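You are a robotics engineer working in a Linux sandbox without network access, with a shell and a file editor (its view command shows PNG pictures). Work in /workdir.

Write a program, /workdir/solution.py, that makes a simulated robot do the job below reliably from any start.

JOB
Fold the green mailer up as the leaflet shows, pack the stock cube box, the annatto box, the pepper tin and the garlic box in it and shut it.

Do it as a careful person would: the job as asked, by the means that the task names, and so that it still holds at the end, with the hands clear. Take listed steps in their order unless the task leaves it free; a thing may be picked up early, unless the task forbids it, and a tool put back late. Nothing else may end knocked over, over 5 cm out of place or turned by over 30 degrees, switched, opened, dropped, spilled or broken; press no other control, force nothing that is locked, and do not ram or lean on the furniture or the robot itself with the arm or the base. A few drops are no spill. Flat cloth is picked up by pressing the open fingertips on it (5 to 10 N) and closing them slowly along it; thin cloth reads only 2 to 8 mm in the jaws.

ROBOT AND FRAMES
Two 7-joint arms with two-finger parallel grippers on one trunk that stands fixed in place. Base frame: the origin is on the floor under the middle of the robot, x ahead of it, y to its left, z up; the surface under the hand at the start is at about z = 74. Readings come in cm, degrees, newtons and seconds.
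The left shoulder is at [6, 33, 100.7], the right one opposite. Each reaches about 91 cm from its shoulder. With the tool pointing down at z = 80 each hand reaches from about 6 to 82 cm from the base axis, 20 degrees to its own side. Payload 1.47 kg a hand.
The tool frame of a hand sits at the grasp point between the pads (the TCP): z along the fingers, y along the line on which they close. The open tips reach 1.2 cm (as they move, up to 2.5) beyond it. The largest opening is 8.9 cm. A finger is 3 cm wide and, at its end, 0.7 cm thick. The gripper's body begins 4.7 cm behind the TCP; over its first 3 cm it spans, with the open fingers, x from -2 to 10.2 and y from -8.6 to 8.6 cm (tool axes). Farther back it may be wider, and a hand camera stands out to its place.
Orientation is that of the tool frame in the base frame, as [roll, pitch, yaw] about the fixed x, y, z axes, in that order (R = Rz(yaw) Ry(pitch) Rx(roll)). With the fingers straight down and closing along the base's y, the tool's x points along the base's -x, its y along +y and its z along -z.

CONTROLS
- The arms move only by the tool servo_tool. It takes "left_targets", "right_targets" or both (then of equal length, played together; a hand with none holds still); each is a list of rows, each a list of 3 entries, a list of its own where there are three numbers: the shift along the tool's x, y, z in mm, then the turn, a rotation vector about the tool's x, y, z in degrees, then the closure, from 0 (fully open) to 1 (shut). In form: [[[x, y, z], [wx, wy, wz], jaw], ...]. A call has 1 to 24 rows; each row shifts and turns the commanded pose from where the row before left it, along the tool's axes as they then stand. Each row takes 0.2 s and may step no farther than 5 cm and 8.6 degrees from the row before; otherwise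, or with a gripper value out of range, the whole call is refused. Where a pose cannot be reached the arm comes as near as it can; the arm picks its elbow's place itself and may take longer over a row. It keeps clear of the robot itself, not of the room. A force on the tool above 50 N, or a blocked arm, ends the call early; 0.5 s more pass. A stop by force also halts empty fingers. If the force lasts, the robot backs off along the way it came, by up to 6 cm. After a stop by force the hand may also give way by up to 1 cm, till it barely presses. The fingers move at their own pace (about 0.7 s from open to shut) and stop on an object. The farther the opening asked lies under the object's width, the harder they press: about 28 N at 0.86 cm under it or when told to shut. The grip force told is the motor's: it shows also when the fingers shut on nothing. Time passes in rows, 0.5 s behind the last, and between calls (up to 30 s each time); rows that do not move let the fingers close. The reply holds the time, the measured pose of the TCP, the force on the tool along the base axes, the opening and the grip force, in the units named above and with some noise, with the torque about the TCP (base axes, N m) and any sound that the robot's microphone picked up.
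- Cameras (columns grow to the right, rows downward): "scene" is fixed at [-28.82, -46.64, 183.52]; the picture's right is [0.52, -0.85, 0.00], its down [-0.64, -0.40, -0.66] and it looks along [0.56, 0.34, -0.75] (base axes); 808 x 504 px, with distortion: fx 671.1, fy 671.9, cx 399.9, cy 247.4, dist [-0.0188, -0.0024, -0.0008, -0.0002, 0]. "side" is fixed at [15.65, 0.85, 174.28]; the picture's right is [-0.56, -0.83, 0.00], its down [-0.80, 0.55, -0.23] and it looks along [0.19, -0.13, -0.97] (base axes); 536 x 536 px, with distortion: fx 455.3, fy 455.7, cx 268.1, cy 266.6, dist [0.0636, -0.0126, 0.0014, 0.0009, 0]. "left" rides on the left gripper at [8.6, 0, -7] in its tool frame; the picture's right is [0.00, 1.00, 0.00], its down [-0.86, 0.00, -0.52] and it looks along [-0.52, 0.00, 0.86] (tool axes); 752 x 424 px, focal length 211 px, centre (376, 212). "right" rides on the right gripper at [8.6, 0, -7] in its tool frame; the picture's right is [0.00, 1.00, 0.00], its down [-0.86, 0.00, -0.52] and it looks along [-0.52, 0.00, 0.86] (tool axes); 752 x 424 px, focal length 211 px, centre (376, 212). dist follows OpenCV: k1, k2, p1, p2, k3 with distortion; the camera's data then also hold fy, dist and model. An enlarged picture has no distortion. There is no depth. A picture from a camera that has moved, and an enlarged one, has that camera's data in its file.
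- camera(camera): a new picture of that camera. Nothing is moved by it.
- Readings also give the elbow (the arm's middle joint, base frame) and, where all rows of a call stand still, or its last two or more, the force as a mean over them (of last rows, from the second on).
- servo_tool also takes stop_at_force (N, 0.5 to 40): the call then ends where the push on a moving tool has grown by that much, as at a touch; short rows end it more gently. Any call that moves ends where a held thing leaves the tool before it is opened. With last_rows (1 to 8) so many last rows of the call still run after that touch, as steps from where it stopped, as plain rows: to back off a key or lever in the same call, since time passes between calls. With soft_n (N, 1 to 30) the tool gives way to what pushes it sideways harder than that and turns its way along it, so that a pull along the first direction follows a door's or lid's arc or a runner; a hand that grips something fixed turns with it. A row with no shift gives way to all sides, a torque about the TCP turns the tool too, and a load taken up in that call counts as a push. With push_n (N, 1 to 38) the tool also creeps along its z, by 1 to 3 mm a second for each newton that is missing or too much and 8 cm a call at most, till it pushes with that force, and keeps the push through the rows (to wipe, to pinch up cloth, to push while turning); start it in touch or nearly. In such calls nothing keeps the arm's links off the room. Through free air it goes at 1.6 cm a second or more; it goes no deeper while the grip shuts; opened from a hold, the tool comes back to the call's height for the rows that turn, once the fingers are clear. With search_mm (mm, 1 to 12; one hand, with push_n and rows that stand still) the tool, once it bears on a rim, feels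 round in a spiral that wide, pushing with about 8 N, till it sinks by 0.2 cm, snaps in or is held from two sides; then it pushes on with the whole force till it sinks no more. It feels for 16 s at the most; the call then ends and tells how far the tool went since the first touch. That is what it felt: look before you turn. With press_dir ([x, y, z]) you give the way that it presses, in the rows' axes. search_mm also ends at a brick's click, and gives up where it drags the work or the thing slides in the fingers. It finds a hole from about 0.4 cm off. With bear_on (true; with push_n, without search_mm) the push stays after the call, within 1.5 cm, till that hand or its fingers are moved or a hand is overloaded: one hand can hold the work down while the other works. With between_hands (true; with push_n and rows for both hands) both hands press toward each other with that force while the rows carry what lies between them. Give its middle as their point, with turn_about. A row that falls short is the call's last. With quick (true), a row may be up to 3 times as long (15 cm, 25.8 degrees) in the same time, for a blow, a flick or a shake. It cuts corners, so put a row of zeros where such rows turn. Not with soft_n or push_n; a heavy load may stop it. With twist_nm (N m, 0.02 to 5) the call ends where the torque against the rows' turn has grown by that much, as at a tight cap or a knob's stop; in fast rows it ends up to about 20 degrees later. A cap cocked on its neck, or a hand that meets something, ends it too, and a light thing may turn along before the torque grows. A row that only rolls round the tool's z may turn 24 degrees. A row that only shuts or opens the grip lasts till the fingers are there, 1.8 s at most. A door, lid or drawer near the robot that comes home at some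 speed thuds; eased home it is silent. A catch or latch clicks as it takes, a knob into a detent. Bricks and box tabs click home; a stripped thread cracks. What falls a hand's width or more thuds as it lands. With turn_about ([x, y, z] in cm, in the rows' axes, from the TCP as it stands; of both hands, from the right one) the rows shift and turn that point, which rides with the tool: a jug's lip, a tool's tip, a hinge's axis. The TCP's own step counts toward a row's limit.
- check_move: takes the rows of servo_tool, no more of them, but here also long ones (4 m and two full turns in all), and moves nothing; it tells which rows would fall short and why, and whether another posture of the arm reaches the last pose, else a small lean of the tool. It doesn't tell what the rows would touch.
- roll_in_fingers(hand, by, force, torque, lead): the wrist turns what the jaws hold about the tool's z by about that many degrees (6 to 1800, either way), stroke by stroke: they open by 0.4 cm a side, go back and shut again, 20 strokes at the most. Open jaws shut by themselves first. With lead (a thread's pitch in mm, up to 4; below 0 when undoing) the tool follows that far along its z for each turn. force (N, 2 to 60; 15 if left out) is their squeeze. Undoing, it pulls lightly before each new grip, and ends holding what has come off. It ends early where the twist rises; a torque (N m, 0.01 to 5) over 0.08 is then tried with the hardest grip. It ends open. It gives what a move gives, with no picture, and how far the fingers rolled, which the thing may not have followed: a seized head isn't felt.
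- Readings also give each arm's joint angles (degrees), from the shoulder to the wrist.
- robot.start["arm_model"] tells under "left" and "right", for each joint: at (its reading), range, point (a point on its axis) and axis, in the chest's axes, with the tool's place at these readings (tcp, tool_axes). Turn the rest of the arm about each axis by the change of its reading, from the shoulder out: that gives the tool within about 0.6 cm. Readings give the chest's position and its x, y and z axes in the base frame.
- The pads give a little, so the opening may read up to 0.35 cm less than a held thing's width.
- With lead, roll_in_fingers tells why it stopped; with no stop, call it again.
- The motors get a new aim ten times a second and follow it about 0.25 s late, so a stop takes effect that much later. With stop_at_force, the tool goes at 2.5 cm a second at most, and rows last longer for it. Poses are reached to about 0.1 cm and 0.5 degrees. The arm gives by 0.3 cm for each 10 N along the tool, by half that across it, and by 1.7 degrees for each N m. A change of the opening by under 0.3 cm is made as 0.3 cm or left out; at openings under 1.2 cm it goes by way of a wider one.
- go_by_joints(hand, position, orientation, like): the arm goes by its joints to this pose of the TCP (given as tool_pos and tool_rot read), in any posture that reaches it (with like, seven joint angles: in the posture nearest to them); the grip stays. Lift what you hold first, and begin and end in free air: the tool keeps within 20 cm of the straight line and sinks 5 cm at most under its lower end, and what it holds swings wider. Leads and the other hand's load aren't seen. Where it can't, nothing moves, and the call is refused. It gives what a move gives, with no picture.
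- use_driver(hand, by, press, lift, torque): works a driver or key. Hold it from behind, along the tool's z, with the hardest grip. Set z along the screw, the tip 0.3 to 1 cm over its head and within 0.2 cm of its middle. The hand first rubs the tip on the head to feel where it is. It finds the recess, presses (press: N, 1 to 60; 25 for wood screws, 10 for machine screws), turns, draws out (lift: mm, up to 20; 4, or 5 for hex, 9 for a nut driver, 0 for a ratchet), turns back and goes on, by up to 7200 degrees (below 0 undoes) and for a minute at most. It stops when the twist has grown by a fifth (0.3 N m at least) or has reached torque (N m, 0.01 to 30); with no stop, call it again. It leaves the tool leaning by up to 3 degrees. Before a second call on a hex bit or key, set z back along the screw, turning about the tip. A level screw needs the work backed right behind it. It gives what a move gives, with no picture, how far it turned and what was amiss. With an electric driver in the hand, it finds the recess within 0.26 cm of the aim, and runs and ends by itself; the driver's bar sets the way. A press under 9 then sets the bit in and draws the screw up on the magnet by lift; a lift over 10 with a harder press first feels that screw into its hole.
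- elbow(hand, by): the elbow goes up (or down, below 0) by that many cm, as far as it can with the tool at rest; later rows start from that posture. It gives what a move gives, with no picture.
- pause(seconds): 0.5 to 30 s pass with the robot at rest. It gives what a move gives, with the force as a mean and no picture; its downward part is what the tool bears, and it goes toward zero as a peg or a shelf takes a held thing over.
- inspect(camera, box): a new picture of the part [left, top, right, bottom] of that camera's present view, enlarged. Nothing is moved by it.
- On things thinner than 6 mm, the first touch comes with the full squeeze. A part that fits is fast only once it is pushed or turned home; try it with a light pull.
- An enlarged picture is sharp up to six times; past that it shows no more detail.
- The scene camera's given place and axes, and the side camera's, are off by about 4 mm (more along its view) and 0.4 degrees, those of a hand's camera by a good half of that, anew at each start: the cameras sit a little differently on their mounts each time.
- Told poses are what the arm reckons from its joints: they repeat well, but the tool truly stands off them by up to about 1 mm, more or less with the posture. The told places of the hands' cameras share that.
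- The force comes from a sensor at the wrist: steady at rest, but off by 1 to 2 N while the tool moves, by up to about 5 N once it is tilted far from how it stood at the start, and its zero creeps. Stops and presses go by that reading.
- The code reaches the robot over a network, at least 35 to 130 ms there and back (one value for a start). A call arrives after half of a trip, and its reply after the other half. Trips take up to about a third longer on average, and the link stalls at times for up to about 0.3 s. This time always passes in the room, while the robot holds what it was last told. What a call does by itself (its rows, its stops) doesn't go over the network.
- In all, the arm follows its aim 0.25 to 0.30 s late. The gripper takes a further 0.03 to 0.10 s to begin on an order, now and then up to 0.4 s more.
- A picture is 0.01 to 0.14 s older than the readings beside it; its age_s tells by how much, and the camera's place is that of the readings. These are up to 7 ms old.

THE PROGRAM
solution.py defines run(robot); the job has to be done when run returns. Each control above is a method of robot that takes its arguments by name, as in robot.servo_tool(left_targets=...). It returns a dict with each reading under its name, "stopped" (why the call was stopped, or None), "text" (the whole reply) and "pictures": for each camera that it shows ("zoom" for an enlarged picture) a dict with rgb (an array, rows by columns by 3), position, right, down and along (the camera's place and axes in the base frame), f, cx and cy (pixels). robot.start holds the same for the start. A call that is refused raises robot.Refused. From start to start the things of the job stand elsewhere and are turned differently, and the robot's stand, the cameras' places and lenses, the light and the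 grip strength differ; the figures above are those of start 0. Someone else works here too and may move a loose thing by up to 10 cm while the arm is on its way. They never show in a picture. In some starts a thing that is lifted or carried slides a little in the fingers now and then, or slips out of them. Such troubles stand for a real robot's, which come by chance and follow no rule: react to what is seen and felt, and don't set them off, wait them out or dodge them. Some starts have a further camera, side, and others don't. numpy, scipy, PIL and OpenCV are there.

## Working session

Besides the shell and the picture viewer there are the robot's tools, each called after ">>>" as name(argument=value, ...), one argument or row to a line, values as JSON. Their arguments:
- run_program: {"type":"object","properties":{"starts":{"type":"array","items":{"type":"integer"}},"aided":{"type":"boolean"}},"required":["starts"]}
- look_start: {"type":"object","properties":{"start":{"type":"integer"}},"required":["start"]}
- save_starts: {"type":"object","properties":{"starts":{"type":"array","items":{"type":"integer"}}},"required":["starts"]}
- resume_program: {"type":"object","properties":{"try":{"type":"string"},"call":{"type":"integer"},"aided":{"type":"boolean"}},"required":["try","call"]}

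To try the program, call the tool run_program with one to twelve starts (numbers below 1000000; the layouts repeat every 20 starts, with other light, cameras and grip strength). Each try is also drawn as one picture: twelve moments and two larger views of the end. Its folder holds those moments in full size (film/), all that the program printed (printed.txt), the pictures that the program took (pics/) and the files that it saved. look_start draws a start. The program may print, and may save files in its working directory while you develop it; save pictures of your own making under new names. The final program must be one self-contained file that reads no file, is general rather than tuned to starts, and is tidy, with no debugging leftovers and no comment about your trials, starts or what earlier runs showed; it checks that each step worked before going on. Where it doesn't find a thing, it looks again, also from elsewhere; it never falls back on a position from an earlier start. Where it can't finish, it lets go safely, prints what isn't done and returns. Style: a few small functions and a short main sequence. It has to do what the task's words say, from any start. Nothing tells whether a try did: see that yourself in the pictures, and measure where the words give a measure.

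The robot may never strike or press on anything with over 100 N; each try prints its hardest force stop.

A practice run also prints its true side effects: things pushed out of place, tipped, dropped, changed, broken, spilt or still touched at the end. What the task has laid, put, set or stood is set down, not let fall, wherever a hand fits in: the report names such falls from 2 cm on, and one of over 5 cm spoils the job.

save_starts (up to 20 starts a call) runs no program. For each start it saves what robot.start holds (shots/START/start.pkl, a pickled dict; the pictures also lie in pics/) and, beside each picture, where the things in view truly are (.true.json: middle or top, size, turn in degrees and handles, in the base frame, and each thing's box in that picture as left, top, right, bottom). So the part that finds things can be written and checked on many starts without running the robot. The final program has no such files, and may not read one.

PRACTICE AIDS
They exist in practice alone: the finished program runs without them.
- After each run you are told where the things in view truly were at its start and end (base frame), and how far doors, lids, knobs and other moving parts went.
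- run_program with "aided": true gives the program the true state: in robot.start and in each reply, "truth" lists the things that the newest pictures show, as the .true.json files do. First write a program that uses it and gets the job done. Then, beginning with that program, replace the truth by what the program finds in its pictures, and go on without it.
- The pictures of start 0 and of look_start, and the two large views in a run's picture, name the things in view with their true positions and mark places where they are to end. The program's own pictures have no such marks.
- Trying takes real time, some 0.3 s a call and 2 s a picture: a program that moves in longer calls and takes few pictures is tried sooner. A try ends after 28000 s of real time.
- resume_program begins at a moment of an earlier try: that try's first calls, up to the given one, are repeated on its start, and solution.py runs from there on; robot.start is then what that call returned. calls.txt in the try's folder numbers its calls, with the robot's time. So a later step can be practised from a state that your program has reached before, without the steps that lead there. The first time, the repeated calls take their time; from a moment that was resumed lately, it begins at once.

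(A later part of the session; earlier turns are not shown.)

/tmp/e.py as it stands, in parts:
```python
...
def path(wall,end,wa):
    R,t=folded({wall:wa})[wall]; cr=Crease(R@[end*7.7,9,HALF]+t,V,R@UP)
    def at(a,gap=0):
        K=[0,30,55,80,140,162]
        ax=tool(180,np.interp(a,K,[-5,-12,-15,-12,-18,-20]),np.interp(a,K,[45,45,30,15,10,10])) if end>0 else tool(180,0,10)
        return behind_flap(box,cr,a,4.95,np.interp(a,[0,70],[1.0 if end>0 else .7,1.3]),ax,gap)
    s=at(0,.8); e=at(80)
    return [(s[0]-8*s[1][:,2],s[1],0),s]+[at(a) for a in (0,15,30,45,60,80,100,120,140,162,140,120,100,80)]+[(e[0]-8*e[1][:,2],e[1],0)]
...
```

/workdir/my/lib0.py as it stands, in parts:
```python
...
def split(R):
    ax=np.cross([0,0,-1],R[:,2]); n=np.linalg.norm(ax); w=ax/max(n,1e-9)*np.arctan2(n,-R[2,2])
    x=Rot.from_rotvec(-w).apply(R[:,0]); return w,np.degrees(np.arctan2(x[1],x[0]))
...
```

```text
truly, parts that move: green mailer back wall turns from 90 (shut) to 0 (open) degrees: -0 at the start, -0.1 to 145.7 on the way, 91.3 at the end; green mailer lid turns from 90 (shut) to 0 (open) degrees: -0 at the start, -6.4 to 89.6 on the way, 89.5 at the end; green mailer left back ear turns from 90 (shut) to 0 (open) degrees: 0 at the start, -9.7 to 152 on the way, 89.5 at the end; green mailer left lid wing turns from 90 (shut) to 0 (open) degrees: 0 at the start, 0 to 159.4 on the way, 94.5 at the end; green mailer left outer wall turns from 90 (shut) to 0 (open) degrees: -0 at the start, -0.1 to 90.4 on the way, 89.5 at the end; green mailer right back ear turns from 90 (shut) to 0 (open) degrees: 0 at the start, -22.2 to 151.8 on the way, 89.5 at the end; green mailer right lid wing turns from 90 (shut) to 0 (open) degrees: 0 at the start, 0 to 156.4 on the way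, 92.8 at the end; green mailer left wall top turns from 90 (shut) to 0 (open) degrees: 0 at the start, 0 to 92.1 on the way, 85 at the end
The mailer is folded, packed and shut.

start 143: the program ran to its end; ended at 1400 s after 680 calls; force stops 0; side effects: none; picture: runs/080_start143/film.png
truly, at the start (base frame, cm): green mailer middle [36.6, 24.4, 74.1], turned -100.0 degrees; stock cube box middle [62.3, -10.6, 75.8], turned 130.0 degrees; green mailer inside top [37.0, 24.3, 74.3], turned -100.0 degrees; annatto box middle [57.1, -15.4, 75.8], turned 123.0 degrees; pepper tin middle [51.0, -18.9, 75.8], turned 129.0 degrees; garlic box middle [45.9, -23.7, 75.8], turned 125.0 degrees; seasoning board middle [53.5, -17.6, 75.6], turned 127.0 degrees; green mailer back wall middle [44.7, 22.9, 74.1], turned to -0.0 degrees (shut 90.0, open 0.0); green mailer lid middle [52.7, 21.5, 74.1], turned to -0.0 degrees (shut 90.0, open 0.0); green mailer left back ear middle [46.6, 34.1, 74.1], turned to 0.0 degrees (shut 90.0, open 0.0); green mailer right back ear middle [42.6, 11.8, 74.1], turned to 0.0 degrees (shut 90.0, open 0.0); green mailer left lid wing middle [54.6, 31.6, 74.1], turned to 0.0 degrees (shut 90.0, open 0.0); green mailer right lid wing middle [51.0, 11.3, 74.1], turned to 0.0 degrees (shut 90.0, open 0.0); green mailer left outer wall middle [38.7, 36.4, 74.1], turned to -0.0 degrees (shut 90.0, open 0.0); green mailer right outer wall middle [34.4, 12.3, 74.1], turned to -0.0 degrees (shut 90.0, open 0.0); green mailer tuck flap middle [60.4, 20.1, 74.1], turned to -0.0 degrees (shut 90.0, open 0.0)
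truly, at the end (base frame, cm): green mailer middle [38.4, 22.1, 74.1], turned -69.0 degrees; stock cube box middle [37.1, 24.8, 75.1], turned -159.0 degrees; green mailer inside top [38.7, 22.2, 74.3], turned -69.0 degrees; annatto box middle [39.5, 19.1, 75.1], turned -159.0 degrees; pepper tin middle [39.5, 19.5, 76.8], turned -159.0 degrees; garlic box middle [37.2, 24.9, 76.8], turned -160.0 degrees; green mailer left wall top middle [35.2, 30.5, 80.0], turned to 82.1 degrees (shut 90.0, open 0.0); green mailer right wall top middle [41.5, 13.7, 80.0], turned to 83.3 degrees (shut 90.0, open 0.0); green mailer left lid wing middle [35.5, 29.6, 77.8], turned to 94.1 degrees (shut 90.0, open 0.0); green mailer left outer wall middle [35.1, 30.9, 77.1], turned to 89.6 degrees (shut 90.0, open 0.0); green mailer left inner wall middle [35.3, 30.2, 77.2], turned to 97.1 degrees (shut 90.0, open 0.0); green mailer left front ear middle [32.3, 29.5, 77.0], turned to 89.5 degrees (shut 90.0, open 0.0); green mailer left back ear middle [38.0, 31.6, 76.9], turned to 89.5 degrees (shut 90.0, open 0.0); green mailer right front ear middle [38.7, 12.6, 77.0], turned to 89.5 degrees (shut 90.0, open 0.0); green mailer right lid wing middle [41.2, 14.5, 77.8], turned to 91.6 degrees (shut 90.0, open 0.0); green mailer right outer wall middle [41.6, 13.4, 77.1], turned to 89.6 degrees (shut 90.0, open 0.0)
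truly, parts that move: green mailer back wall turns from 90 (shut) to 0 (open) degrees: -0 at the start, -0.1 to 145.1 on the way, 91.3 at the end; green mailer lid turns from 90 (shut) to 0 (open) degrees: -0 at the start, -6.3 to 89.5 on the way, 89.5 at the end; green mailer left back ear turns from 90 (shut) to 0 (open) degrees: 0 at the start, -8.5 to 156 on the way, 89.5 at the end; green mailer right back ear turns from 90 (shut) to 0 (open) degrees: 0 at the start, -20.5 to 151.4 on the way, 89.5 at the end; green mailer left lid wing turns from 90 (shut) to 0 (open) degrees: 0 at the start, -0.2 to 158.8 on the way, 94.1 at the end; green mailer right lid wing turns from 90 (shut) to 0 (open) degrees: 0 at the start, 0 to 154.5 on the way, 91.6 at the end; green mailer left outer wall turns from 90 (shut) to 0 (open) degrees: -0 at the start, -0.1 to 90.5 on the way, 89.6 at the end; green mailer right outer wall turns from 90 (shut) to 0 (open) degrees: -0 at the start, -0 to 90.4 on the way, 89.6 at the end
The mailer is folded, packed and shut.

start 144: the program ran to its end; ended at 1389 s after 673 calls; force stops 0; side effects: none; picture: runs/080_start144/film.png
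truly, at the start (base frame, cm): green mailer middle [33.3, 2.8, 74.1], turned -80.0 degrees; stock cube box middle [29.0, -36.2, 75.8], turned -58.0 degrees; green mailer inside top [33.7, 2.9, 74.3], turned -80.0 degrees; annatto box middle [34.7, -32.1, 75.8], turned -65.0 degrees; pepper tin middle [41.2, -29.3, 75.8], turned -59.0 degrees; garlic box middle [46.9, -25.2, 75.8], turned -63.0 degrees; green mailer right back ear middle [43.2, -7.0, 74.1], turned to 0.0 degrees (shut 90.0, open 0.0); green mailer right outer wall middle [35.3, -9.2, 74.1], turned to -0.0 degrees (shut 90.0, open 0.0); green mailer back wall middle [41.5, 4.3, 74.1], turned to -0.0 degrees (shut 90.0, open 0.0); green mailer right wall top middle [35.9, -12.4, 74.1], turned to 0.0 degrees (shut 90.0, open 0.0); green mailer right inner wall middle [36.4, -15.6, 74.1], turned to 0.0 degrees (shut 90.0, open 0.0); green mailer right lid wing middle [51.3, -4.5, 74.1], turned to 0.0 degrees (shut 90.0, open 0.0); green mailer right front ear middle [27.2, -9.8, 74.1], turned to -0.0 degrees (shut 90.0, open 0.0); green mailer lid middle [49.5, 5.6, 74.1], turned to -0.0 degrees (shut 90.0, open 0.0); green mailer front wall middle [25.1, 1.4, 74.1], turned to 0.0 degrees (shut 90.0, open 0.0); green mailer left back ear middle [39.4, 15.4, 74.1], turned to 0.0 degrees (shut 90.0, open 0.0)
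truly, at the end (base frame, cm): green mailer middle [34.9, 8.0, 74.1], turned -85.0 degrees; stock cube box middle [34.9, 10.7, 75.1], turned -175.0 degrees; annatto box middle [35.4, 4.9, 75.1], turned 6.0 degrees; pepper tin middle [35.7, 4.8, 76.8], turned 6.0 degrees; garlic box middle [34.5, 10.8, 76.8], turned 6.0 degrees; green mailer left wall top middle [34.1, 17.0, 80.0], turned to 80.2 degrees (shut 90.0, open 0.0); green mailer left lid wing middle [34.1, 16.0, 77.8], turned to 93.6 degrees (shut 90.0, open 0.0); green mailer left outer wall middle [34.0, 17.3, 77.1], turned to 89.6 degrees (shut 90.0, open 0.0); green mailer left inner wall middle [34.1, 16.6, 77.2], turned to 99.0 degrees (shut 90.0, open 0.0); green mailer right wall top middle [35.8, -1.0, 80.0], turned to 84.8 degrees (shut 90.0, open 0.0); green mailer left front ear middle [31.0, 16.7, 77.0], turned to 89.5 degrees (shut 90.0, open 0.0); green mailer left back ear middle [37.0, 17.2, 76.9], turned to 89.5 degrees (shut 90.0, open 0.0); green mailer right front ear middle [32.7, -1.3, 77.0], turned to 89.5 degrees (shut 90.0, open 0.0); green mailer right lid wing middle [35.7, -0.1, 77.8], turned to 92.6 degrees (shut 90.0, open 0.0); green mailer right outer wall middle [35.8, -1.3, 77.1], turned to 89.5 degrees (shut 90.0, open 0.0); green mailer lid middle [34.9, 8.0, 79.9], turned to 89.5 degrees (shut 90.0, open 0.0)
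truly, parts that move: green mailer right back ear turns from 90 (shut) to 0 (open) degrees: 0 at the start, -23.6 to 151.6 on the way, 89.5 at the end; green mailer right outer wall turns from 90 (shut) to 0 (open) degrees: -0 at the start, -0 to 90.4 on the way, 89.5 at the end; green mailer back wall turns from 90 (shut) to 0 (open) degrees: -0 at the start, -0.1 to 146.2 on the way, 91.3 at the end; green mailer right wall top turns from 90 (shut) to 0 (open) degrees: 0 at the start, -0.4 to 98.5 on the way, 84.8 at the end; green mailer right inner wall turns from 90 (shut) to 0 (open) degrees: 0 at the start, 0 to 108.1 on the way, 94.5 at the end; green mailer right lid wing turns from 90 (shut) to 0 (open) degrees: 0 at the start, 0 to 156.1 on the way, 92.6 at the end; green mailer right front ear turns from 90 (shut) to 0 (open) degrees: -0 at the start, -7.6 to 153.1 on the way, 89.5 at the end; green mailer lid turns from 90 (shut) to 0 (open) degrees: -0 at the start, -6.4 to 89.5 on the way, 89.5 at the end
The mailer is folded, packed and shut.

start 145: the program ran to its end; ended at 1570 s after 754 calls; force stops 0; side effects: none; picture: runs/080_start145/film.png
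truly, at the start (base frame, cm): green mailer middle [33.3, 14.6, 74.1], turned -93.0 degrees; stock cube box middle [43.3, -11.4, 75.8], turned -152.0 degrees; green mailer inside top [33.7, 14.5, 74.3], turned -93.0 degrees; annatto box middle [47.0, -17.4, 75.8], turned -159.0 degrees; pepper tin middle [49.2, -24.1, 75.8], turned -153.0 degrees; garlic box middle [52.9, -30.1, 75.8], turned -157.0 degrees; green mailer back wall middle [41.6, 14.1, 74.1], turned to -0.0 degrees (shut 90.0, open 0.0); green mailer lid middle [49.8, 13.6, 74.1], turned to -0.0 degrees (shut 90.0, open 0.0); green mailer right lid wing middle [49.2, 3.3, 74.1], turned to 0.0 degrees (shut 90.0, open 0.0); green mailer right back ear middle [40.8, 2.7, 74.1], turned to 0.0 degrees (shut 90.0, open 0.0); green mailer tuck flap middle [57.5, 13.2, 74.1], turned to -0.0 degrees (shut 90.0, open 0.0); green mailer right outer wall middle [32.6, 2.3, 74.1], turned to -0.0 degrees (shut 90.0, open 0.0); green mailer left lid wing middle [50.4, 23.9, 74.1], turned to 0.0 degrees (shut 90.0, open 0.0); green mailer right wall top middle [32.4, -0.9, 74.1], turned to 0.0 degrees (shut 90.0, open 0.0); green mailer left back ear middle [42.1, 25.4, 74.1], turned to 0.0 degrees (shut 90.0, open 0.0); green mailer right inner wall middle [32.3, -4.1, 74.1], turned to 0.0 degrees (shut 90.0, open 0.0)
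truly, at the end (base frame, cm): green mailer middle [32.7, 27.3, 74.1], turned -63.0 degrees; stock cube box middle [31.8, 30.1, 75.1], turned 27.0 degrees; green mailer inside top [33.0, 27.5, 74.3], turned -63.0 degrees; annatto box middle [34.1, 24.6, 75.1], turned 28.0 degrees; pepper tin middle [35.0, 25.1, 76.8], turned 28.0 degrees; garlic box middle [31.3, 29.9, 76.8], turned 27.0 degrees; green mailer left wall top middle [28.5, 35.3, 80.0], turned to 82.9 degrees (shut 90.0, open 0.0); green mailer right wall top middle [36.8, 19.3, 80.0], turned to 82.7 degrees (shut 90.0, open 0.0); green mailer left outer wall middle [28.4, 35.6, 77.1], turned to 89.6 degrees (shut 90.0, open 0.0); green mailer left lid wing middle [29.0, 34.5, 77.7], turned to 94.4 degrees (shut 90.0, open 0.0); green mailer left back ear middle [31.2, 36.7, 76.9], turned to 89.5 degrees (shut 90.0, open 0.0); green mailer right front ear middle [34.0, 17.9, 77.0], turned to 89.5 degrees (shut 90.0, open 0.0); green mailer left inner wall middle [28.7, 35.0, 77.2], turned to 96.3 degrees (shut 90.0, open 0.0); green mailer right lid wing middle [36.4, 20.1, 77.7], turned to 92.0 degrees (shut 90.0, open 0.0); green mailer right outer wall middle [36.9, 19.0, 77.1], turned to 89.6 degrees (shut 90.0, open 0.0); green mailer left front ear middle [25.8, 33.9, 77.0], turned to 89.5 degrees (shut 90.0, open 0.0)
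truly, parts that move: green mailer back wall turns from 90 (shut) to 0 (open) degrees: -0 at the start, -0.1 to 145.9 on the way, 91.3 at the end; green mailer lid turns from 90 (shut) to 0 (open) degrees: -0 at the start, -6.4 to 89.9 on the way, 89.9 at the end; green mailer right lid wing turns from 90 (shut) to 0 (open) degrees: 0 at the start, 0 to 155.4 on the way, 92 at the end; green mailer right back ear turns from 90 (shut) to 0 (open) degrees: 0 at the start, -22.7 to 151.2 on the way, 89.5 at the end; green mailer tuck flap turns from 90 (shut) to 0 (open) degrees: -0 at the start, -0 to 123.7 on the way, 89.7 at the end; green mailer right outer wall turns from 90 (shut) to 0 (open) degrees: -0 at the start, -0 to 90.4 on the way, 89.6 at the end; green mailer left lid wing turns from 90 (shut) to 0 (open) degrees: 0 at the start, 0 to 159.5 on the way, 94.4 at the end; green mailer right wall top turns from 90 (shut) to 0 (open) degrees: 0 at the start, -0.4 to 99 on the way, 82.7 at the end
Trying again: stopped in row 10 (right hand): the held thing left the tool; the commanded pose is now the measured one
The mailer is folded, packed and shut.

start 146: the program ran to its end; ended at 1367 s after 677 calls; force stops 0; side effects: none; picture: runs/080_start146/film.png
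truly, at the start (base frame, cm): green mailer middle [34.9, 15.5, 74.1], turned -74.0 degrees; stock cube box middle [34.7, -19.9, 75.8], turned -130.0 degrees; green mailer inside top [35.3, 15.6, 74.3], turned -74.0 degrees; annatto box middle [40.3, -24.1, 75.8], turned -137.0 degrees; pepper tin middle [44.9, -29.5, 75.8], turned -131.0 degrees; garlic box middle [50.6, -33.6, 75.8], turned -135.0 degrees; seasoning board middle [43.1, -27.3, 75.6], turned -133.0 degrees; green mailer right outer wall middle [38.4, 3.7, 74.1], turned to -0.0 degrees (shut 90.0, open 0.0); green mailer right wall top middle [39.3, 0.6, 74.1], turned to 0.0 degrees (shut 90.0, open 0.0); green mailer right inner wall middle [40.2, -2.4, 74.1], turned to 0.0 degrees (shut 90.0, open 0.0); green mailer right back ear middle [45.9, 6.9, 74.1], turned to 0.0 degrees (shut 90.0, open 0.0); green mailer right front ear middle [30.3, 2.3, 74.1], turned to -0.0 degrees (shut 90.0, open 0.0); green mailer back wall middle [42.9, 17.8, 74.1], turned to -0.0 degrees (shut 90.0, open 0.0); green mailer front wall middle [27.0, 13.1, 74.1], turned to -0.0 degrees (shut 90.0, open 0.0); green mailer right lid wing middle [53.7, 10.2, 74.1], turned to 0.0 degrees (shut 90.0, open 0.0); green mailer lid middle [50.7, 20.1, 74.1], turned to -0.0 degrees (shut 90.0, open 0.0)
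truly, at the end (base frame, cm): green mailer middle [36.9, 13.5, 74.1], turned -79.0 degrees; stock cube box middle [36.4, 16.4, 75.1], turned 11.0 degrees; green mailer inside top [37.3, 13.5, 74.3], turned -79.0 degrees; annatto box middle [37.4, 10.5, 75.1], turned 11.0 degrees; pepper tin middle [37.8, 10.5, 76.8], turned 11.0 degrees; garlic box middle [36.4, 16.5, 76.8], turned 11.0 degrees; green mailer left wall top middle [35.2, 22.3, 80.0], turned to 80.1 degrees (shut 90.0, open 0.0); green mailer right wall top middle [38.6, 4.6, 80.0], turned to 82.5 degrees (shut 90.0, open 0.0); green mailer left lid wing middle [35.4, 21.4, 77.8], turned to 93.6 degrees (shut 90.0, open 0.0); green mailer left outer wall middle [35.2, 22.7, 77.1], turned to 89.6 degrees (shut 90.0, open 0.0); green mailer left inner wall middle [35.3, 22.0, 77.2], turned to 99.1 degrees (shut 90.0, open 0.0); green mailer left front ear middle [32.2, 21.7, 77.0], turned to 89.5 degrees (shut 90.0, open 0.0); green mailer left back ear middle [38.2, 22.9, 76.9], turned to 89.5 degrees (shut 90.0, open 0.0); green mailer right front ear middle [35.6, 4.0, 77.0], turned to 89.5 degrees (shut 90.0, open 0.0); green mailer right lid wing middle [38.5, 5.5, 77.8], turned to 92.4 degrees (shut 90.0, open 0.0); green mailer right outer wall middle [38.7, 4.3, 77.1], turned to 89.6 degrees (shut 90.0, open 0.0)
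truly, parts that move: green mailer right outer wall turns from 90 (shut) to 0 (open) degrees: -0 at the start, -0.1 to 90.4 on the way, 89.6 at the end; green mailer right wall top turns from 90 (shut) to 0 (open) degrees: 0 at the start, -0.4 to 99.2 on the way, 82.5 at the end; green mailer right inner wall turns from 90 (shut) to 0 (open) degrees: 0 at the start, 0 to 109.7 on the way, 96.7 at the end; green mailer right back ear turns from 90 (shut) to 0 (open) degrees: 0 at the start, -23.8 to 151.6 on the way, 89.5 at the end; green mailer right front ear turns from 90 (shut) to 0 (open) degrees: -0 at the start, -7.5 to 155.4 on the way, 89.5 at the end; green mailer back wall turns from 90 (shut) to 0 (open) degrees: -0 at the start, -0 to 146.3 on the way, 91.3 at the end; green mailer front wall turns from 90 (shut) to 0 (open) degrees: -0 at the start, -0 to 140.1 on the way, 89.1 at the end; green mailer right lid wing turns from 90 (shut) to 0 (open) degrees: 0 at the start, 0 to 156 on the way, 92.4 at the end
The mailer is folded, packed and shut.

start 147: the program ran to its end; ended at 1520 s after 730 calls; force stops 0; side effects: none; picture: runs/080_start147/film.png
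truly, at the start (base frame, cm): green mailer middle [35.0, 20.9, 74.1], turned -98.0 degrees; stock cube box middle [60.5, -0.8, 75.8], turned 166.0 degrees; green mailer inside top [35.4, 20.9, 74.3], turned -98.0 degrees; annatto box middle [59.2, -7.8, 75.8], turned 159.0 degrees; pepper tin middle [56.4, -14.2, 75.8], turned 165.0 degrees; garlic box middle [55.2, -21.2, 75.8], turned 161.0 degrees; green mailer back wall middle [43.2, 19.7, 74.1], turned to -0.0 degrees (shut 90.0, open 0.0); seasoning board middle [57.6, -11.7, 75.6], turned 163.0 degrees; green mailer lid middle [51.3, 18.6, 74.1], turned to -0.0 degrees (shut 90.0, open 0.0); green mailer left back ear middle [44.7, 31.0, 74.1], turned to 0.0 degrees (shut 90.0, open 0.0); green mailer right back ear middle [41.5, 8.5, 74.1], turned to 0.0 degrees (shut 90.0, open 0.0); green mailer left outer wall middle [36.8, 33.1, 74.1], turned to -0.0 degrees (shut 90.0, open 0.0); green mailer right outer wall middle [33.3, 8.8, 74.1], turned to -0.0 degrees (shut 90.0, open 0.0); green mailer left lid wing middle [52.8, 28.8, 74.1], turned to 0.0 degrees (shut 90.0, open 0.0); green mailer right lid wing middle [49.9, 8.4, 74.1], turned to 0.0 degrees (shut 90.0, open 0.0); green mailer front wall middle [26.8, 22.1, 74.1], turned to -0.0 degrees (shut 90.0, open 0.0)
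truly, at the end (base frame, cm): green mailer middle [33.9, 7.2, 74.1], turned -84.0 degrees; stock cube box middle [33.7, 9.9, 75.1], turned -174.0 degrees; green mailer inside top [34.3, 7.2, 74.3], turned -84.0 degrees; annatto box middle [34.0, 4.0, 75.1], turned -174.0 degrees; pepper tin middle [34.4, 4.0, 76.8], turned -174.0 degrees; green mailer left wall top middle [33.0, 16.2, 80.0], turned to 80.7 degrees (shut 90.0, open 0.0); green mailer left lid wing middle [33.1, 15.2, 77.8], turned to 94.3 degrees (shut 90.0, open 0.0); green mailer left outer wall middle [33.0, 16.5, 77.1], turned to 89.6 degrees (shut 90.0, open 0.0); green mailer left inner wall middle [33.1, 15.8, 77.2], turned to 98.5 degrees (shut 90.0, open 0.0); green mailer right wall top middle [34.8, -1.8, 80.0], turned to 88.3 degrees (shut 90.0, open 0.0); green mailer left front ear middle [30.0, 15.9, 77.0], turned to 89.5 degrees (shut 90.0, open 0.0); green mailer left back ear middle [36.0, 16.5, 76.9], turned to 89.5 degrees (shut 90.0, open 0.0); green mailer right front ear middle [31.8, -2.1, 77.0], turned to 89.5 degrees (shut 90.0, open 0.0); green mailer lid middle [33.9, 7.2, 79.9], turned to 89.3 degrees (shut 90.0, open 0.0); green mailer right lid wing middle [34.7, -0.8, 77.8], turned to 95.3 degrees (shut 90.0, open 0.0); green mailer right outer wall middle [34.9, -2.1, 77.1], turned to 89.5 degrees (shut 90.0, open 0.0)
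truly, parts that move: green mailer back wall turns from 90 (shut) to 0 (open) degrees: -0 at the start, -0.1 to 145.4 on the way, 91.3 at the end; green mailer lid turns from 90 (shut) to 0 (open) degrees: -0 at the start, -7.2 to 89.3 on the way, 89.3 at the end; green mailer left back ear turns from 90 (shut) to 0 (open) degrees: 0 at the start, -9.2 to 153.1 on the way, 89.5 at the end; green mailer right back ear turns from 90 (shut) to 0 (open) degrees: 0 at the start, -21.4 to 151.2 on the way, 89.5 at the end; green mailer left outer wall turns from 90 (shut) to 0 (open) degrees: -0 at the start, -0.1 to 90.4 on the way, 89.6 at the end; green mailer right outer wall turns from 90 (shut) to 0 (open) degrees: -0 at the start, -0 to 90.4 on the way, 89.5 at the end; green mailer left lid wing turns from 90 (shut) to 0 (open) degrees: 0 at the start, 0 to 159.5 on the way, 94.3 at the end; green mailer right lid wing turns from 90 (shut) to 0 (open) degrees: 0 at the start, 0 to 159.4 on the way, 95.3 at the end
The mailer is folded, packed and shut.

start 148: the program ran to its end; ended at 1420 s after 678 calls; force stops 0; side effects: none; picture: runs/080_start148/film.png
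truly, at the start (base frame, cm): green mailer middle [29.2, 11.3, 74.1], turned -83.0 degrees; stock cube box middle [41.2, -21.4, 75.8], turned 167.0 degrees; green mailer inside top [29.6, 11.3, 74.3], turned -83.0 degrees; annatto box middle [40.1, -28.4, 75.8], turned 160.0 degrees; pepper tin middle [37.4, -34.9, 75.8], turned 166.0 degrees; garlic box middle [36.3, -41.9, 75.8], turned 162.0 degrees; seasoning board middle [38.6, -32.3, 75.6], turned 164.0 degrees; green mailer right back ear middle [38.7, 1.0, 74.1], turned to 0.0 degrees (shut 90.0, open 0.0); green mailer right lid wing middle [46.8, 3.1, 74.1], turned to 0.0 degrees (shut 90.0, open 0.0); green mailer right outer wall middle [30.7, -0.9, 74.1], turned to -0.0 degrees (shut 90.0, open 0.0); green mailer back wall middle [37.4, 12.3, 74.1], turned to -0.0 degrees (shut 90.0, open 0.0); green mailer right wall top middle [31.1, -4.1, 74.1], turned to 0.0 degrees (shut 90.0, open 0.0); green mailer right inner wall middle [31.5, -7.2, 74.1], turned to 0.0 degrees (shut 90.0, open 0.0); green mailer lid middle [45.5, 13.3, 74.1], turned to -0.0 degrees (shut 90.0, open 0.0); red tea towel middle [40.2, -74.6, 76.2], its own corners [[26.9, -68.4, 75.9], [29.9, -76.5, 74.6], [54.9, -77.7, 74.7], [50.6, -62.9, 74.6]], 38% lying open; green mailer right front ear middle [22.5, -1.0, 74.1], turned to -0.0 degrees (shut 90.0, open 0.0)
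truly, at the end (base frame, cm): green mailer middle [31.4, 11.5, 74.1], turned -82.0 degrees; stock cube box middle [31.1, 14.2, 75.1], turned -171.0 degrees; green mailer inside top [31.8, 11.5, 74.3], turned -82.0 degrees; garlic box middle [31.3, 14.3, 76.8], turned 8.0 degrees; green mailer left wall top middle [30.1, 20.4, 80.0], turned to 83.6 degrees (shut 90.0, open 0.0); green mailer left lid wing middle [30.2, 19.4, 77.8], turned to 94.3 degrees (shut 90.0, open 0.0); green mailer left outer wall middle [30.1, 20.7, 77.1], turned to 89.6 degrees (shut 90.0, open 0.0); green mailer left back ear middle [33.1, 20.8, 76.9], turned to 89.5 degrees (shut 90.0, open 0.0); green mailer left inner wall middle [30.2, 20.0, 77.2], turned to 95.7 degrees (shut 90.0, open 0.0); green mailer right wall top middle [32.6, 2.5, 80.0], turned to 84.7 degrees (shut 90.0, open 0.0); green mailer left front ear middle [27.1, 20.0, 77.0], turned to 89.5 degrees (shut 90.0, open 0.0); green mailer right front ear middle [29.6, 2.1, 77.0], turned to 89.5 degrees (shut 90.0, open 0.0); green mailer lid middle [31.4, 11.5, 79.9], turned to 89.5 degrees (shut 90.0, open 0.0); green mailer right lid wing middle [32.5, 3.4, 77.8], turned to 92.9 degrees (shut 90.0, open 0.0); green mailer right outer wall middle [32.7, 2.2, 77.1], turned to 89.5 degrees (shut 90.0, open 0.0); green mailer right inner wall middle [32.6, 2.9, 77.2], turned to 94.6 degrees (shut 90.0, open 0.0)
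truly, parts that move: green mailer right back ear turns from 90 (shut) to 0 (open) degrees: 0 at the start, -21.2 to 151.1 on the way, 89.5 at the end; green mailer right lid wing turns from 90 (shut) to 0 (open) degrees: 0 at the start, 0 to 156.7 on the way, 92.9 at the end; green mailer right outer wall turns from 90 (shut) to 0 (open) degrees: -0 at the start, -0 to 90.4 on the way, 89.5 at the end; green mailer back wall turns from 90 (shut) to 0 (open) degrees: -0 at the start, -0.1 to 145.4 on the way, 91.3 at the end; green mailer right wall top turns from 90 (shut) to 0 (open) degrees: 0 at the start, -0.4 to 99 on the way, 84.7 at the end; green mailer right inner wall turns from 90 (shut) to 0 (open) degrees: 0 at the start, 0 to 108.8 on the way, 94.6 at the end; green mailer lid turns from 90 (shut) to 0 (open) degrees: -0 at the start, -6.7 to 89.5 on the way, 89.5 at the end; green mailer right front ear turns from 90 (shut) to 0 (open) degrees: -0 at the start, -7.9 to 152.8 on the way, 89.5 at the end
The mailer is folded, packed and shut.

start 149: the program ran to its end; ended at 1428 s after 684 calls; force stops 0; side effects: none; picture: runs/080_start149/film.png
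truly, at the start (base frame, cm): green mailer middle [40.1, 22.7, 74.1], turned -109.0 degrees; stock cube box middle [46.4, -3.9, 75.8], turned -132.0 degrees; green mailer inside top [40.5, 22.6, 74.3], turned -109.0 degrees; annatto box middle [51.9, -8.2, 75.8], turned -139.0 degrees; pepper tin middle [56.3, -13.7, 75.8], turned -133.0 degrees; garlic box middle [61.9, -18.0, 75.8], turned -137.0 degrees; seasoning board middle [54.6, -11.5, 75.6], turned -135.0 degrees; green mailer back wall middle [48.0, 20.0, 74.1], turned to -0.0 degrees (shut 90.0, open 0.0); green mailer front wall middle [32.3, 25.4, 74.1], turned to -0.0 degrees (shut 90.0, open 0.0); green mailer right outer wall middle [36.2, 11.1, 74.1], turned to -0.0 degrees (shut 90.0, open 0.0); green mailer left outer wall middle [44.1, 34.3, 74.1], turned to -0.0 degrees (shut 90.0, open 0.0); green mailer right back ear middle [44.2, 9.3, 74.1], turned to 0.0 degrees (shut 90.0, open 0.0); green mailer left back ear middle [51.5, 30.8, 74.1], turned to 0.0 degrees (shut 90.0, open 0.0); green mailer right front ear middle [28.8, 14.6, 74.1], turned to -0.0 degrees (shut 90.0, open 0.0); green mailer left front ear middle [36.1, 36.1, 74.1], turned to -0.0 degrees (shut 90.0, open 0.0); green mailer right wall top middle [35.2, 8.0, 74.1], turned to 0.0 degrees (shut 90.0, open 0.0)
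truly, at the end (base frame, cm): green mailer middle [40.0, 24.8, 74.1], turned -67.0 degrees; stock cube box middle [38.9, 27.4, 75.1], turned 23.0 degrees; annatto box middle [41.3, 21.9, 75.1], turned 23.0 degrees; pepper tin middle [41.3, 22.0, 76.8], turned -157.0 degrees; garlic box middle [39.1, 27.6, 76.8], turned -157.0 degrees; green mailer left wall top middle [36.4, 33.1, 80.0], turned to 79.2 degrees (shut 90.0, open 0.0); green mailer right wall top middle [43.5, 16.5, 80.0], turned to 82.1 degrees (shut 90.0, open 0.0); green mailer left lid wing middle [36.8, 32.2, 77.7], turned to 94.2 degrees (shut 90.0, open 0.0); green mailer left outer wall middle [36.3, 33.4, 77.1], turned to 89.6 degrees (shut 90.0, open 0.0); green mailer left inner wall middle [36.6, 32.8, 77.2], turned to 100.0 degrees (shut 90.0, open 0.0); green mailer left front ear middle [33.6, 31.9, 77.0], turned to 89.5 degrees (shut 90.0, open 0.0); green mailer left back ear middle [39.2, 34.3, 76.9], turned to 89.5 degrees (shut 90.0, open 0.0); green mailer right front ear middle [40.7, 15.3, 77.0], turned to 89.5 degrees (shut 90.0, open 0.0); green mailer right lid wing middle [43.2, 17.4, 77.7], turned to 93.1 degrees (shut 90.0, open 0.0); green mailer right outer wall middle [43.7, 16.2, 77.1], turned to 89.6 degrees (shut 90.0, open 0.0); green mailer right inner wall middle [43.4, 16.9, 77.2], turned to 97.1 degrees (shut 90.0, open 0.0)
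truly, parts that move: green mailer back wall turns from 90 (shut) to 0 (open) degrees: -0 at the start, -0.1 to 145.9 on the way, 91.3 at the end; green mailer front wall turns from 90 (shut) to 0 (open) degrees: -0 at the start, -0 to 139.4 on the way, 89.1 at the end; green mailer right outer wall turns from 90 (shut) to 0 (open) degrees: -0 at the start, -0.1 to 90.4 on the way, 89.6 at the end; green mailer left outer wall turns from 90 (shut) to 0 (open) degrees: -0 at the start, -0.1 to 90.6 on the way, 89.6 at the end; green mailer right back ear turns from 90 (shut) to 0 (open) degrees: 0 at the start, -22.6 to 152.3 on the way, 89.5 at the end; green mailer left back ear turns from 90 (shut) to 0 (open) degrees: 0 at the start, -22.6 to 156.4 on the way, 89.5 at the end; green mailer right front ear turns from 90 (shut) to 0 (open) degrees: -0 at the start, -6.7 to 152.4 on the way, 89.5 at the end; green mailer left front ear turns from 90 (shut) to 0 (open) degrees: -0 at the start, -6.7 to 152.1 on the way, 89.5 at the end
The mailer is folded, packed and shut.
```

```bash
cd /workdir && md5sum solution.py my/final_080.py && cat > /tmp/mont4.py <<'P'
import sys,glob,os
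from PIL import Image, ImageDraw
rows=[]
for d in sys.argv[2:]:
    L=sorted(glob.glob(d+'/pics/*_right.png'),key=lambda p:int(os.path.basename(p).split('_')[0]))
    for p in (L[-9],L[-1]):
        im=Image.open(p).crop((301,185,451,335)).resize((300,300),Image.BICUBIC); ImageDraw.Draw(im).text((4,4),d[-3:]+' '+os.path.basename(p),fill='red'); rows.append(im)
W=6; M=Image.new('RGB',(300*W,300*((len(rows)+W-1)//W)))
for i,im in enumerate(rows): M.paste(im,(300*(i%W),300*(i//W)))
M.save(sys.argv[1])
P
python /tmp/mont4.py /tmp/m080.png runs/080_start14? runs/076_start139
```

```text
afa54127d36fff171e0618a07ff5812d  solution.py
afa54127d36fff171e0618a07ff5812d  my/final_080.py
```

View /tmp/m080.png

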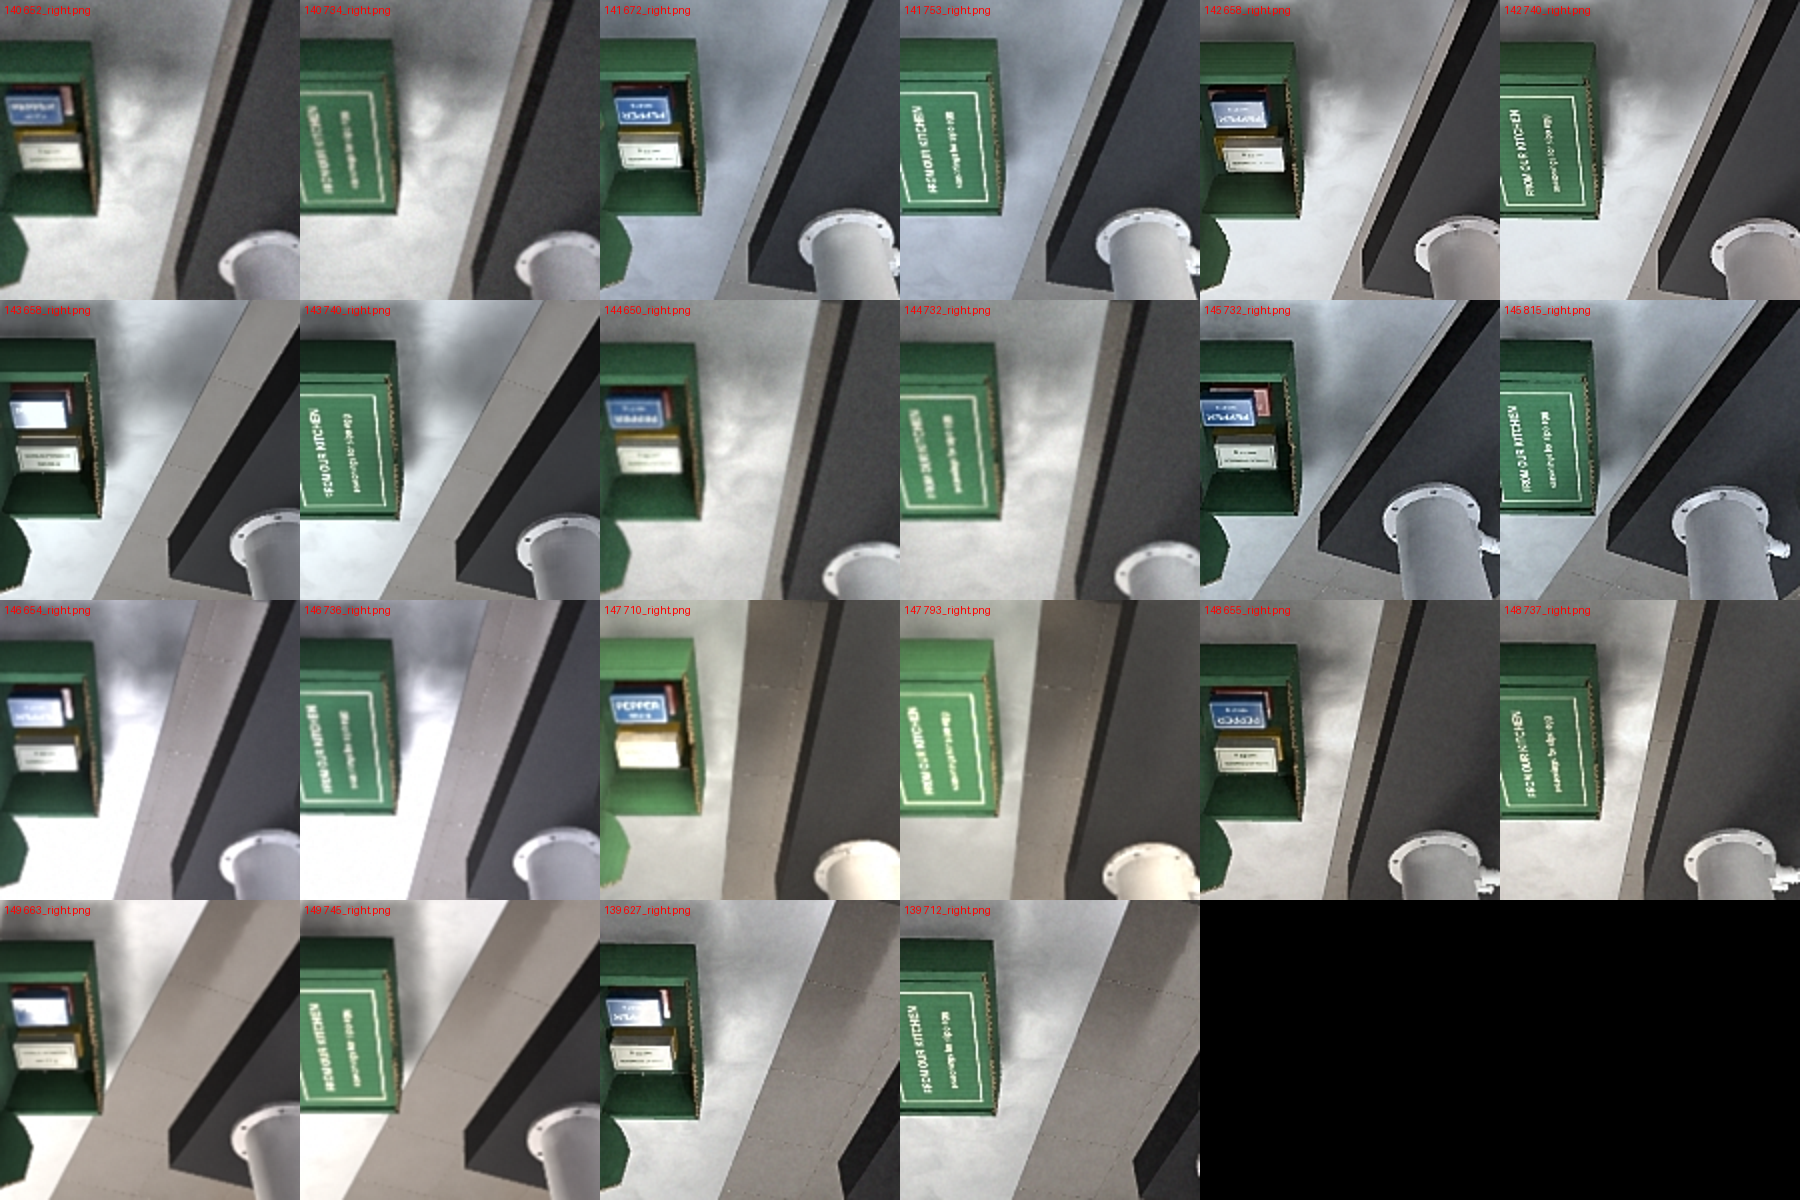

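```bash
cd /workdir; md5sum solution.py
```

```text
afa54127d36fff171e0618a07ff5812d  solution.py
```

>>> run_program(
  starts=[150,151,152,153,154,155,156,157,158,159],
)

```text
start 150: the program ran to its end; ended at 1389 s after 656 calls; force stops 0; side effects: none; picture: runs/081_start150/film.png
truly, at the start (base frame, cm): green mailer middle [42.3, 17.2, 74.1], turned -73.0 degrees; stock cube box middle [68.7, -8.8, 75.8], turned 99.0 degrees; green mailer inside top [42.7, 17.3, 74.3], turned -73.0 degrees; annatto box middle [61.8, -10.3, 75.8], turned 92.0 degrees; pepper tin middle [54.8, -10.2, 75.8], turned 98.0 degrees; garlic box middle [47.9, -11.7, 75.8], turned 94.0 degrees; seasoning board middle [57.6, -10.3, 75.6], turned 96.0 degrees; green mailer right inner wall middle [47.6, -0.7, 74.1], turned to 0.0 degrees (shut 90.0, open 0.0); green mailer back wall middle [50.3, 19.5, 74.1], turned to -0.0 degrees (shut 90.0, open 0.0); green mailer front wall middle [34.4, 14.8, 74.1], turned to 0.0 degrees (shut 90.0, open 0.0); green mailer left outer wall middle [38.8, 28.9, 74.1], turned to -0.0 degrees (shut 90.0, open 0.0); green mailer right wall top middle [46.7, 2.3, 74.1], turned to 0.0 degrees (shut 90.0, open 0.0); green mailer left back ear middle [46.9, 30.4, 74.1], turned to 0.0 degrees (shut 90.0, open 0.0); green mailer left front ear middle [31.2, 25.7, 74.1], turned to -0.0 degrees (shut 90.0, open 0.0); green mailer left wall top middle [37.9, 32.0, 74.1], turned to 0.0 degrees (shut 90.0, open 0.0); green mailer right front ear middle [37.7, 3.9, 74.1], turned to -0.0 degrees (shut 90.0, open 0.0)
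truly, at the end (base frame, cm): green mailer middle [43.4, 23.1, 74.1], turned -72.0 degrees; stock cube box middle [42.6, 25.7, 75.1], turned 19.0 degrees; green mailer inside top [43.8, 23.2, 74.3], turned -72.0 degrees; annatto box middle [45.0, 20.2, 75.1], turned -161.0 degrees; pepper tin middle [45.2, 20.2, 76.8], turned -161.0 degrees; garlic box middle [42.8, 25.9, 76.8], turned -162.0 degrees; green mailer left wall top middle [40.7, 31.7, 80.0], turned to 80.4 degrees (shut 90.0, open 0.0); green mailer right wall top middle [46.2, 14.5, 80.0], turned to 84.4 degrees (shut 90.0, open 0.0); green mailer left front ear middle [37.8, 30.7, 77.0], turned to 89.5 degrees (shut 90.0, open 0.0); green mailer left lid wing middle [41.0, 30.7, 77.7], turned to 95.1 degrees (shut 90.0, open 0.0); green mailer left outer wall middle [40.6, 32.0, 77.1], turned to 89.6 degrees (shut 90.0, open 0.0); green mailer left inner wall middle [40.8, 31.3, 77.2], turned to 98.8 degrees (shut 90.0, open 0.0); green mailer right front ear middle [43.3, 13.6, 77.0], turned to 89.5 degrees (shut 90.0, open 0.0); green mailer left back ear middle [43.5, 32.6, 76.9], turned to 89.5 degrees (shut 90.0, open 0.0); green mailer right lid wing middle [45.9, 15.4, 77.7], turned to 93.0 degrees (shut 90.0, open 0.0); green mailer right outer wall middle [46.3, 14.2, 77.1], turned to 89.5 degrees (shut 90.0, open 0.0)
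truly, parts that move: green mailer right inner wall turns from 90 (shut) to 0 (open) degrees: 0 at the start, 0 to 109.8 on the way, 94.9 at the end; green mailer back wall turns from 90 (shut) to 0 (open) degrees: -0 at the start, -0.1 to 145.1 on the way, 91.3 at the end; green mailer front wall turns from 90 (shut) to 0 (open) degrees: 0 at the start, 0 to 139.9 on the way, 89.1 at the end; green mailer left outer wall turns from 90 (shut) to 0 (open) degrees: -0 at the start, -0.1 to 90.4 on the way, 89.6 at the end; green mailer right wall top turns from 90 (shut) to 0 (open) degrees: 0 at the start, -0.4 to 99.2 on the way, 84.4 at the end; green mailer left back ear turns from 90 (shut) to 0 (open) degrees: 0 at the start, -8.6 to 155.8 on the way, 89.5 at the end; green mailer left front ear turns from 90 (shut) to 0 (open) degrees: -0 at the start, -7.1 to 152 on the way, 89.5 at the end; green mailer left wall top turns from 90 (shut) to 0 (open) degrees: 0 at the start, 0 to 88.1 on the way, 80.4 at the end
The mailer is folded, packed and shut.

start 151: the program ran to its end; ended at 1360 s after 656 calls; force stops 0; side effects: none; picture: runs/081_start151/film.png
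truly, at the start (base frame, cm): green mailer middle [44.8, 21.9, 74.1], turned -111.0 degrees; stock cube box middle [55.4, -18.9, 75.8], turned 102.0 degrees; green mailer inside top [45.2, 21.8, 74.3], turned -111.0 degrees; annatto box middle [48.7, -20.8, 75.8], turned 95.0 degrees; pepper tin middle [41.6, -21.2, 75.8], turned 101.0 degrees; garlic box middle [34.9, -23.1, 75.8], turned 97.0 degrees; seasoning board middle [44.5, -21.1, 75.6], turned 99.0 degrees; green mailer right outer wall middle [40.4, 10.5, 74.1], turned to -0.0 degrees (shut 90.0, open 0.0); green mailer right back ear middle [48.4, 8.4, 74.1], turned to 0.0 degrees (shut 90.0, open 0.0); green mailer right wall top middle [39.3, 7.4, 74.1], turned to 0.0 degrees (shut 90.0, open 0.0); green mailer back wall middle [52.6, 19.0, 74.1], turned to -0.0 degrees (shut 90.0, open 0.0); green mailer right front ear middle [33.1, 14.2, 74.1], turned to -0.0 degrees (shut 90.0, open 0.0); green mailer front wall middle [37.1, 24.9, 74.1], turned to 0.0 degrees (shut 90.0, open 0.0); green mailer right inner wall middle [38.2, 4.5, 74.1], turned to 0.0 degrees (shut 90.0, open 0.0); green mailer right lid wing middle [56.5, 6.4, 74.1], turned to 0.0 degrees (shut 90.0, open 0.0); green mailer lid middle [60.2, 16.1, 74.1], turned to -0.0 degrees (shut 90.0, open 0.0)
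truly, at the end (base frame, cm): green mailer middle [43.9, 20.7, 74.1], turned -73.0 degrees; stock cube box middle [43.2, 23.5, 75.1], turned -163.0 degrees; green mailer inside top [44.3, 20.9, 74.3], turned -73.0 degrees; annatto box middle [45.0, 17.8, 75.1], turned -162.0 degrees; pepper tin middle [45.0, 17.7, 76.8], turned -163.0 degrees; garlic box middle [43.3, 23.6, 76.8], turned -162.0 degrees; green mailer left wall top middle [41.2, 29.3, 80.0], turned to 80.0 degrees (shut 90.0, open 0.0); green mailer right wall top middle [46.6, 12.1, 80.0], turned to 81.2 degrees (shut 90.0, open 0.0); green mailer left front ear middle [38.3, 28.4, 77.0], turned to 89.5 degrees (shut 90.0, open 0.0); green mailer left lid wing middle [41.5, 28.4, 77.7], turned to 93.8 degrees (shut 90.0, open 0.0); green mailer left outer wall middle [41.1, 29.7, 77.1], turned to 89.6 degrees (shut 90.0, open 0.0); green mailer left inner wall middle [41.3, 29.0, 77.2], turned to 99.2 degrees (shut 90.0, open 0.0); green mailer right front ear middle [43.7, 11.2, 77.0], turned to 89.5 degrees (shut 90.0, open 0.0); green mailer left back ear middle [44.0, 30.2, 76.9], turned to 89.5 degrees (shut 90.0, open 0.0); green mailer right lid wing middle [46.4, 13.0, 77.7], turned to 92.1 degrees (shut 90.0, open 0.0); green mailer right outer wall middle [46.7, 11.8, 77.1], turned to 89.6 degrees (shut 90.0, open 0.0)
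truly, parts that move: green mailer right outer wall turns from 90 (shut) to 0 (open) degrees: -0 at the start, -0 to 90.4 on the way, 89.6 at the end; green mailer right back ear turns from 90 (shut) to 0 (open) degrees: 0 at the start, -21.6 to 152.3 on the way, 89.5 at the end; green mailer right wall top turns from 90 (shut) to 0 (open) degrees: 0 at the start, -0.4 to 99.2 on the way, 81.2 at the end; green mailer back wall turns from 90 (shut) to 0 (open) degrees: -0 at the start, -0.1 to 145.5 on the way, 91.3 at the end; green mailer right front ear turns from 90 (shut) to 0 (open) degrees: -0 at the start, -8.1 to 153.2 on the way, 89.5 at the end; green mailer front wall turns from 90 (shut) to 0 (open) degrees: 0 at the start, 0 to 140.3 on the way, 89.1 at the end; green mailer right inner wall turns from 90 (shut) to 0 (open) degrees: 0 at the start, 0 to 109.5 on the way, 98 at the end; green mailer right lid wing turns from 90 (shut) to 0 (open) degrees: 0 at the start, 0 to 155.3 on the way, 92.1 at the end
The mailer is folded, packed and shut.

start 152: the program ran to its end; ended at 1439 s after 696 calls; force stops 0; side effects: none; picture: runs/081_start152/film.png
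truly, at the start (base frame, cm): green mailer middle [33.1, 4.7, 74.1], turned -98.0 degrees; stock cube box middle [42.6, -21.6, 75.8], turned -90.0 degrees; green mailer inside top [33.5, 4.7, 74.3], turned -98.0 degrees; annatto box middle [49.7, -21.1, 75.8], turned -97.0 degrees; pepper tin middle [56.6, -22.3, 75.8], turned -91.0 degrees; garlic box middle [63.6, -21.8, 75.8], turned -95.0 degrees; green mailer left back ear middle [42.9, 14.8, 74.1], turned to 0.0 degrees (shut 90.0, open 0.0); green mailer left lid wing middle [51.0, 12.5, 74.1], turned to 0.0 degrees (shut 90.0, open 0.0); green mailer back wall middle [41.3, 3.5, 74.1], turned to -0.0 degrees (shut 90.0, open 0.0); green mailer lid middle [49.4, 2.3, 74.1], turned to -0.0 degrees (shut 90.0, open 0.0); green mailer left outer wall middle [34.9, 16.9, 74.1], turned to -0.0 degrees (shut 90.0, open 0.0); green mailer left wall top middle [35.4, 20.1, 74.1], turned to 0.0 degrees (shut 90.0, open 0.0); green mailer left inner wall middle [35.9, 23.2, 74.1], turned to 0.0 degrees (shut 90.0, open 0.0); green mailer tuck flap middle [57.1, 1.2, 74.1], turned to -0.0 degrees (shut 90.0, open 0.0); green mailer left front ear middle [26.7, 17.2, 74.1], turned to -0.0 degrees (shut 90.0, open 0.0); green mailer right lid wing middle [47.9, -7.9, 74.1], turned to 0.0 degrees (shut 90.0, open 0.0)
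truly, at the end (base frame, cm): green mailer middle [35.8, 13.9, 74.1], turned -78.0 degrees; stock cube box middle [35.8, 16.6, 75.1], turned 12.0 degrees; green mailer inside top [36.2, 13.9, 74.3], turned -78.0 degrees; annatto box middle [36.9, 10.7, 75.1], turned 12.0 degrees; pepper tin middle [37.4, 10.8, 76.8], turned -168.0 degrees; garlic box middle [35.7, 16.6, 76.8], turned -168.0 degrees; green mailer left wall top middle [33.9, 22.7, 80.0], turned to 80.4 degrees (shut 90.0, open 0.0); green mailer left lid wing middle [34.1, 21.7, 77.7], turned to 94.1 degrees (shut 90.0, open 0.0); green mailer left outer wall middle [33.8, 23.0, 77.1], turned to 89.6 degrees (shut 90.0, open 0.0); green mailer left inner wall middle [34.0, 22.3, 77.2], turned to 98.8 degrees (shut 90.0, open 0.0); green mailer right wall top middle [37.7, 5.0, 80.0], turned to 83.0 degrees (shut 90.0, open 0.0); green mailer left front ear middle [30.9, 22.0, 77.0], turned to 89.5 degrees (shut 90.0, open 0.0); green mailer left back ear middle [36.8, 23.3, 76.9], turned to 89.5 degrees (shut 90.0, open 0.0); green mailer right front ear middle [34.6, 4.4, 77.0], turned to 89.5 degrees (shut 90.0, open 0.0); green mailer right outer wall middle [37.7, 4.7, 77.1], turned to 89.6 degrees (shut 90.0, open 0.0); green mailer right lid wing middle [37.5, 6.0, 77.7], turned to 94.3 degrees (shut 90.0, open 0.0)
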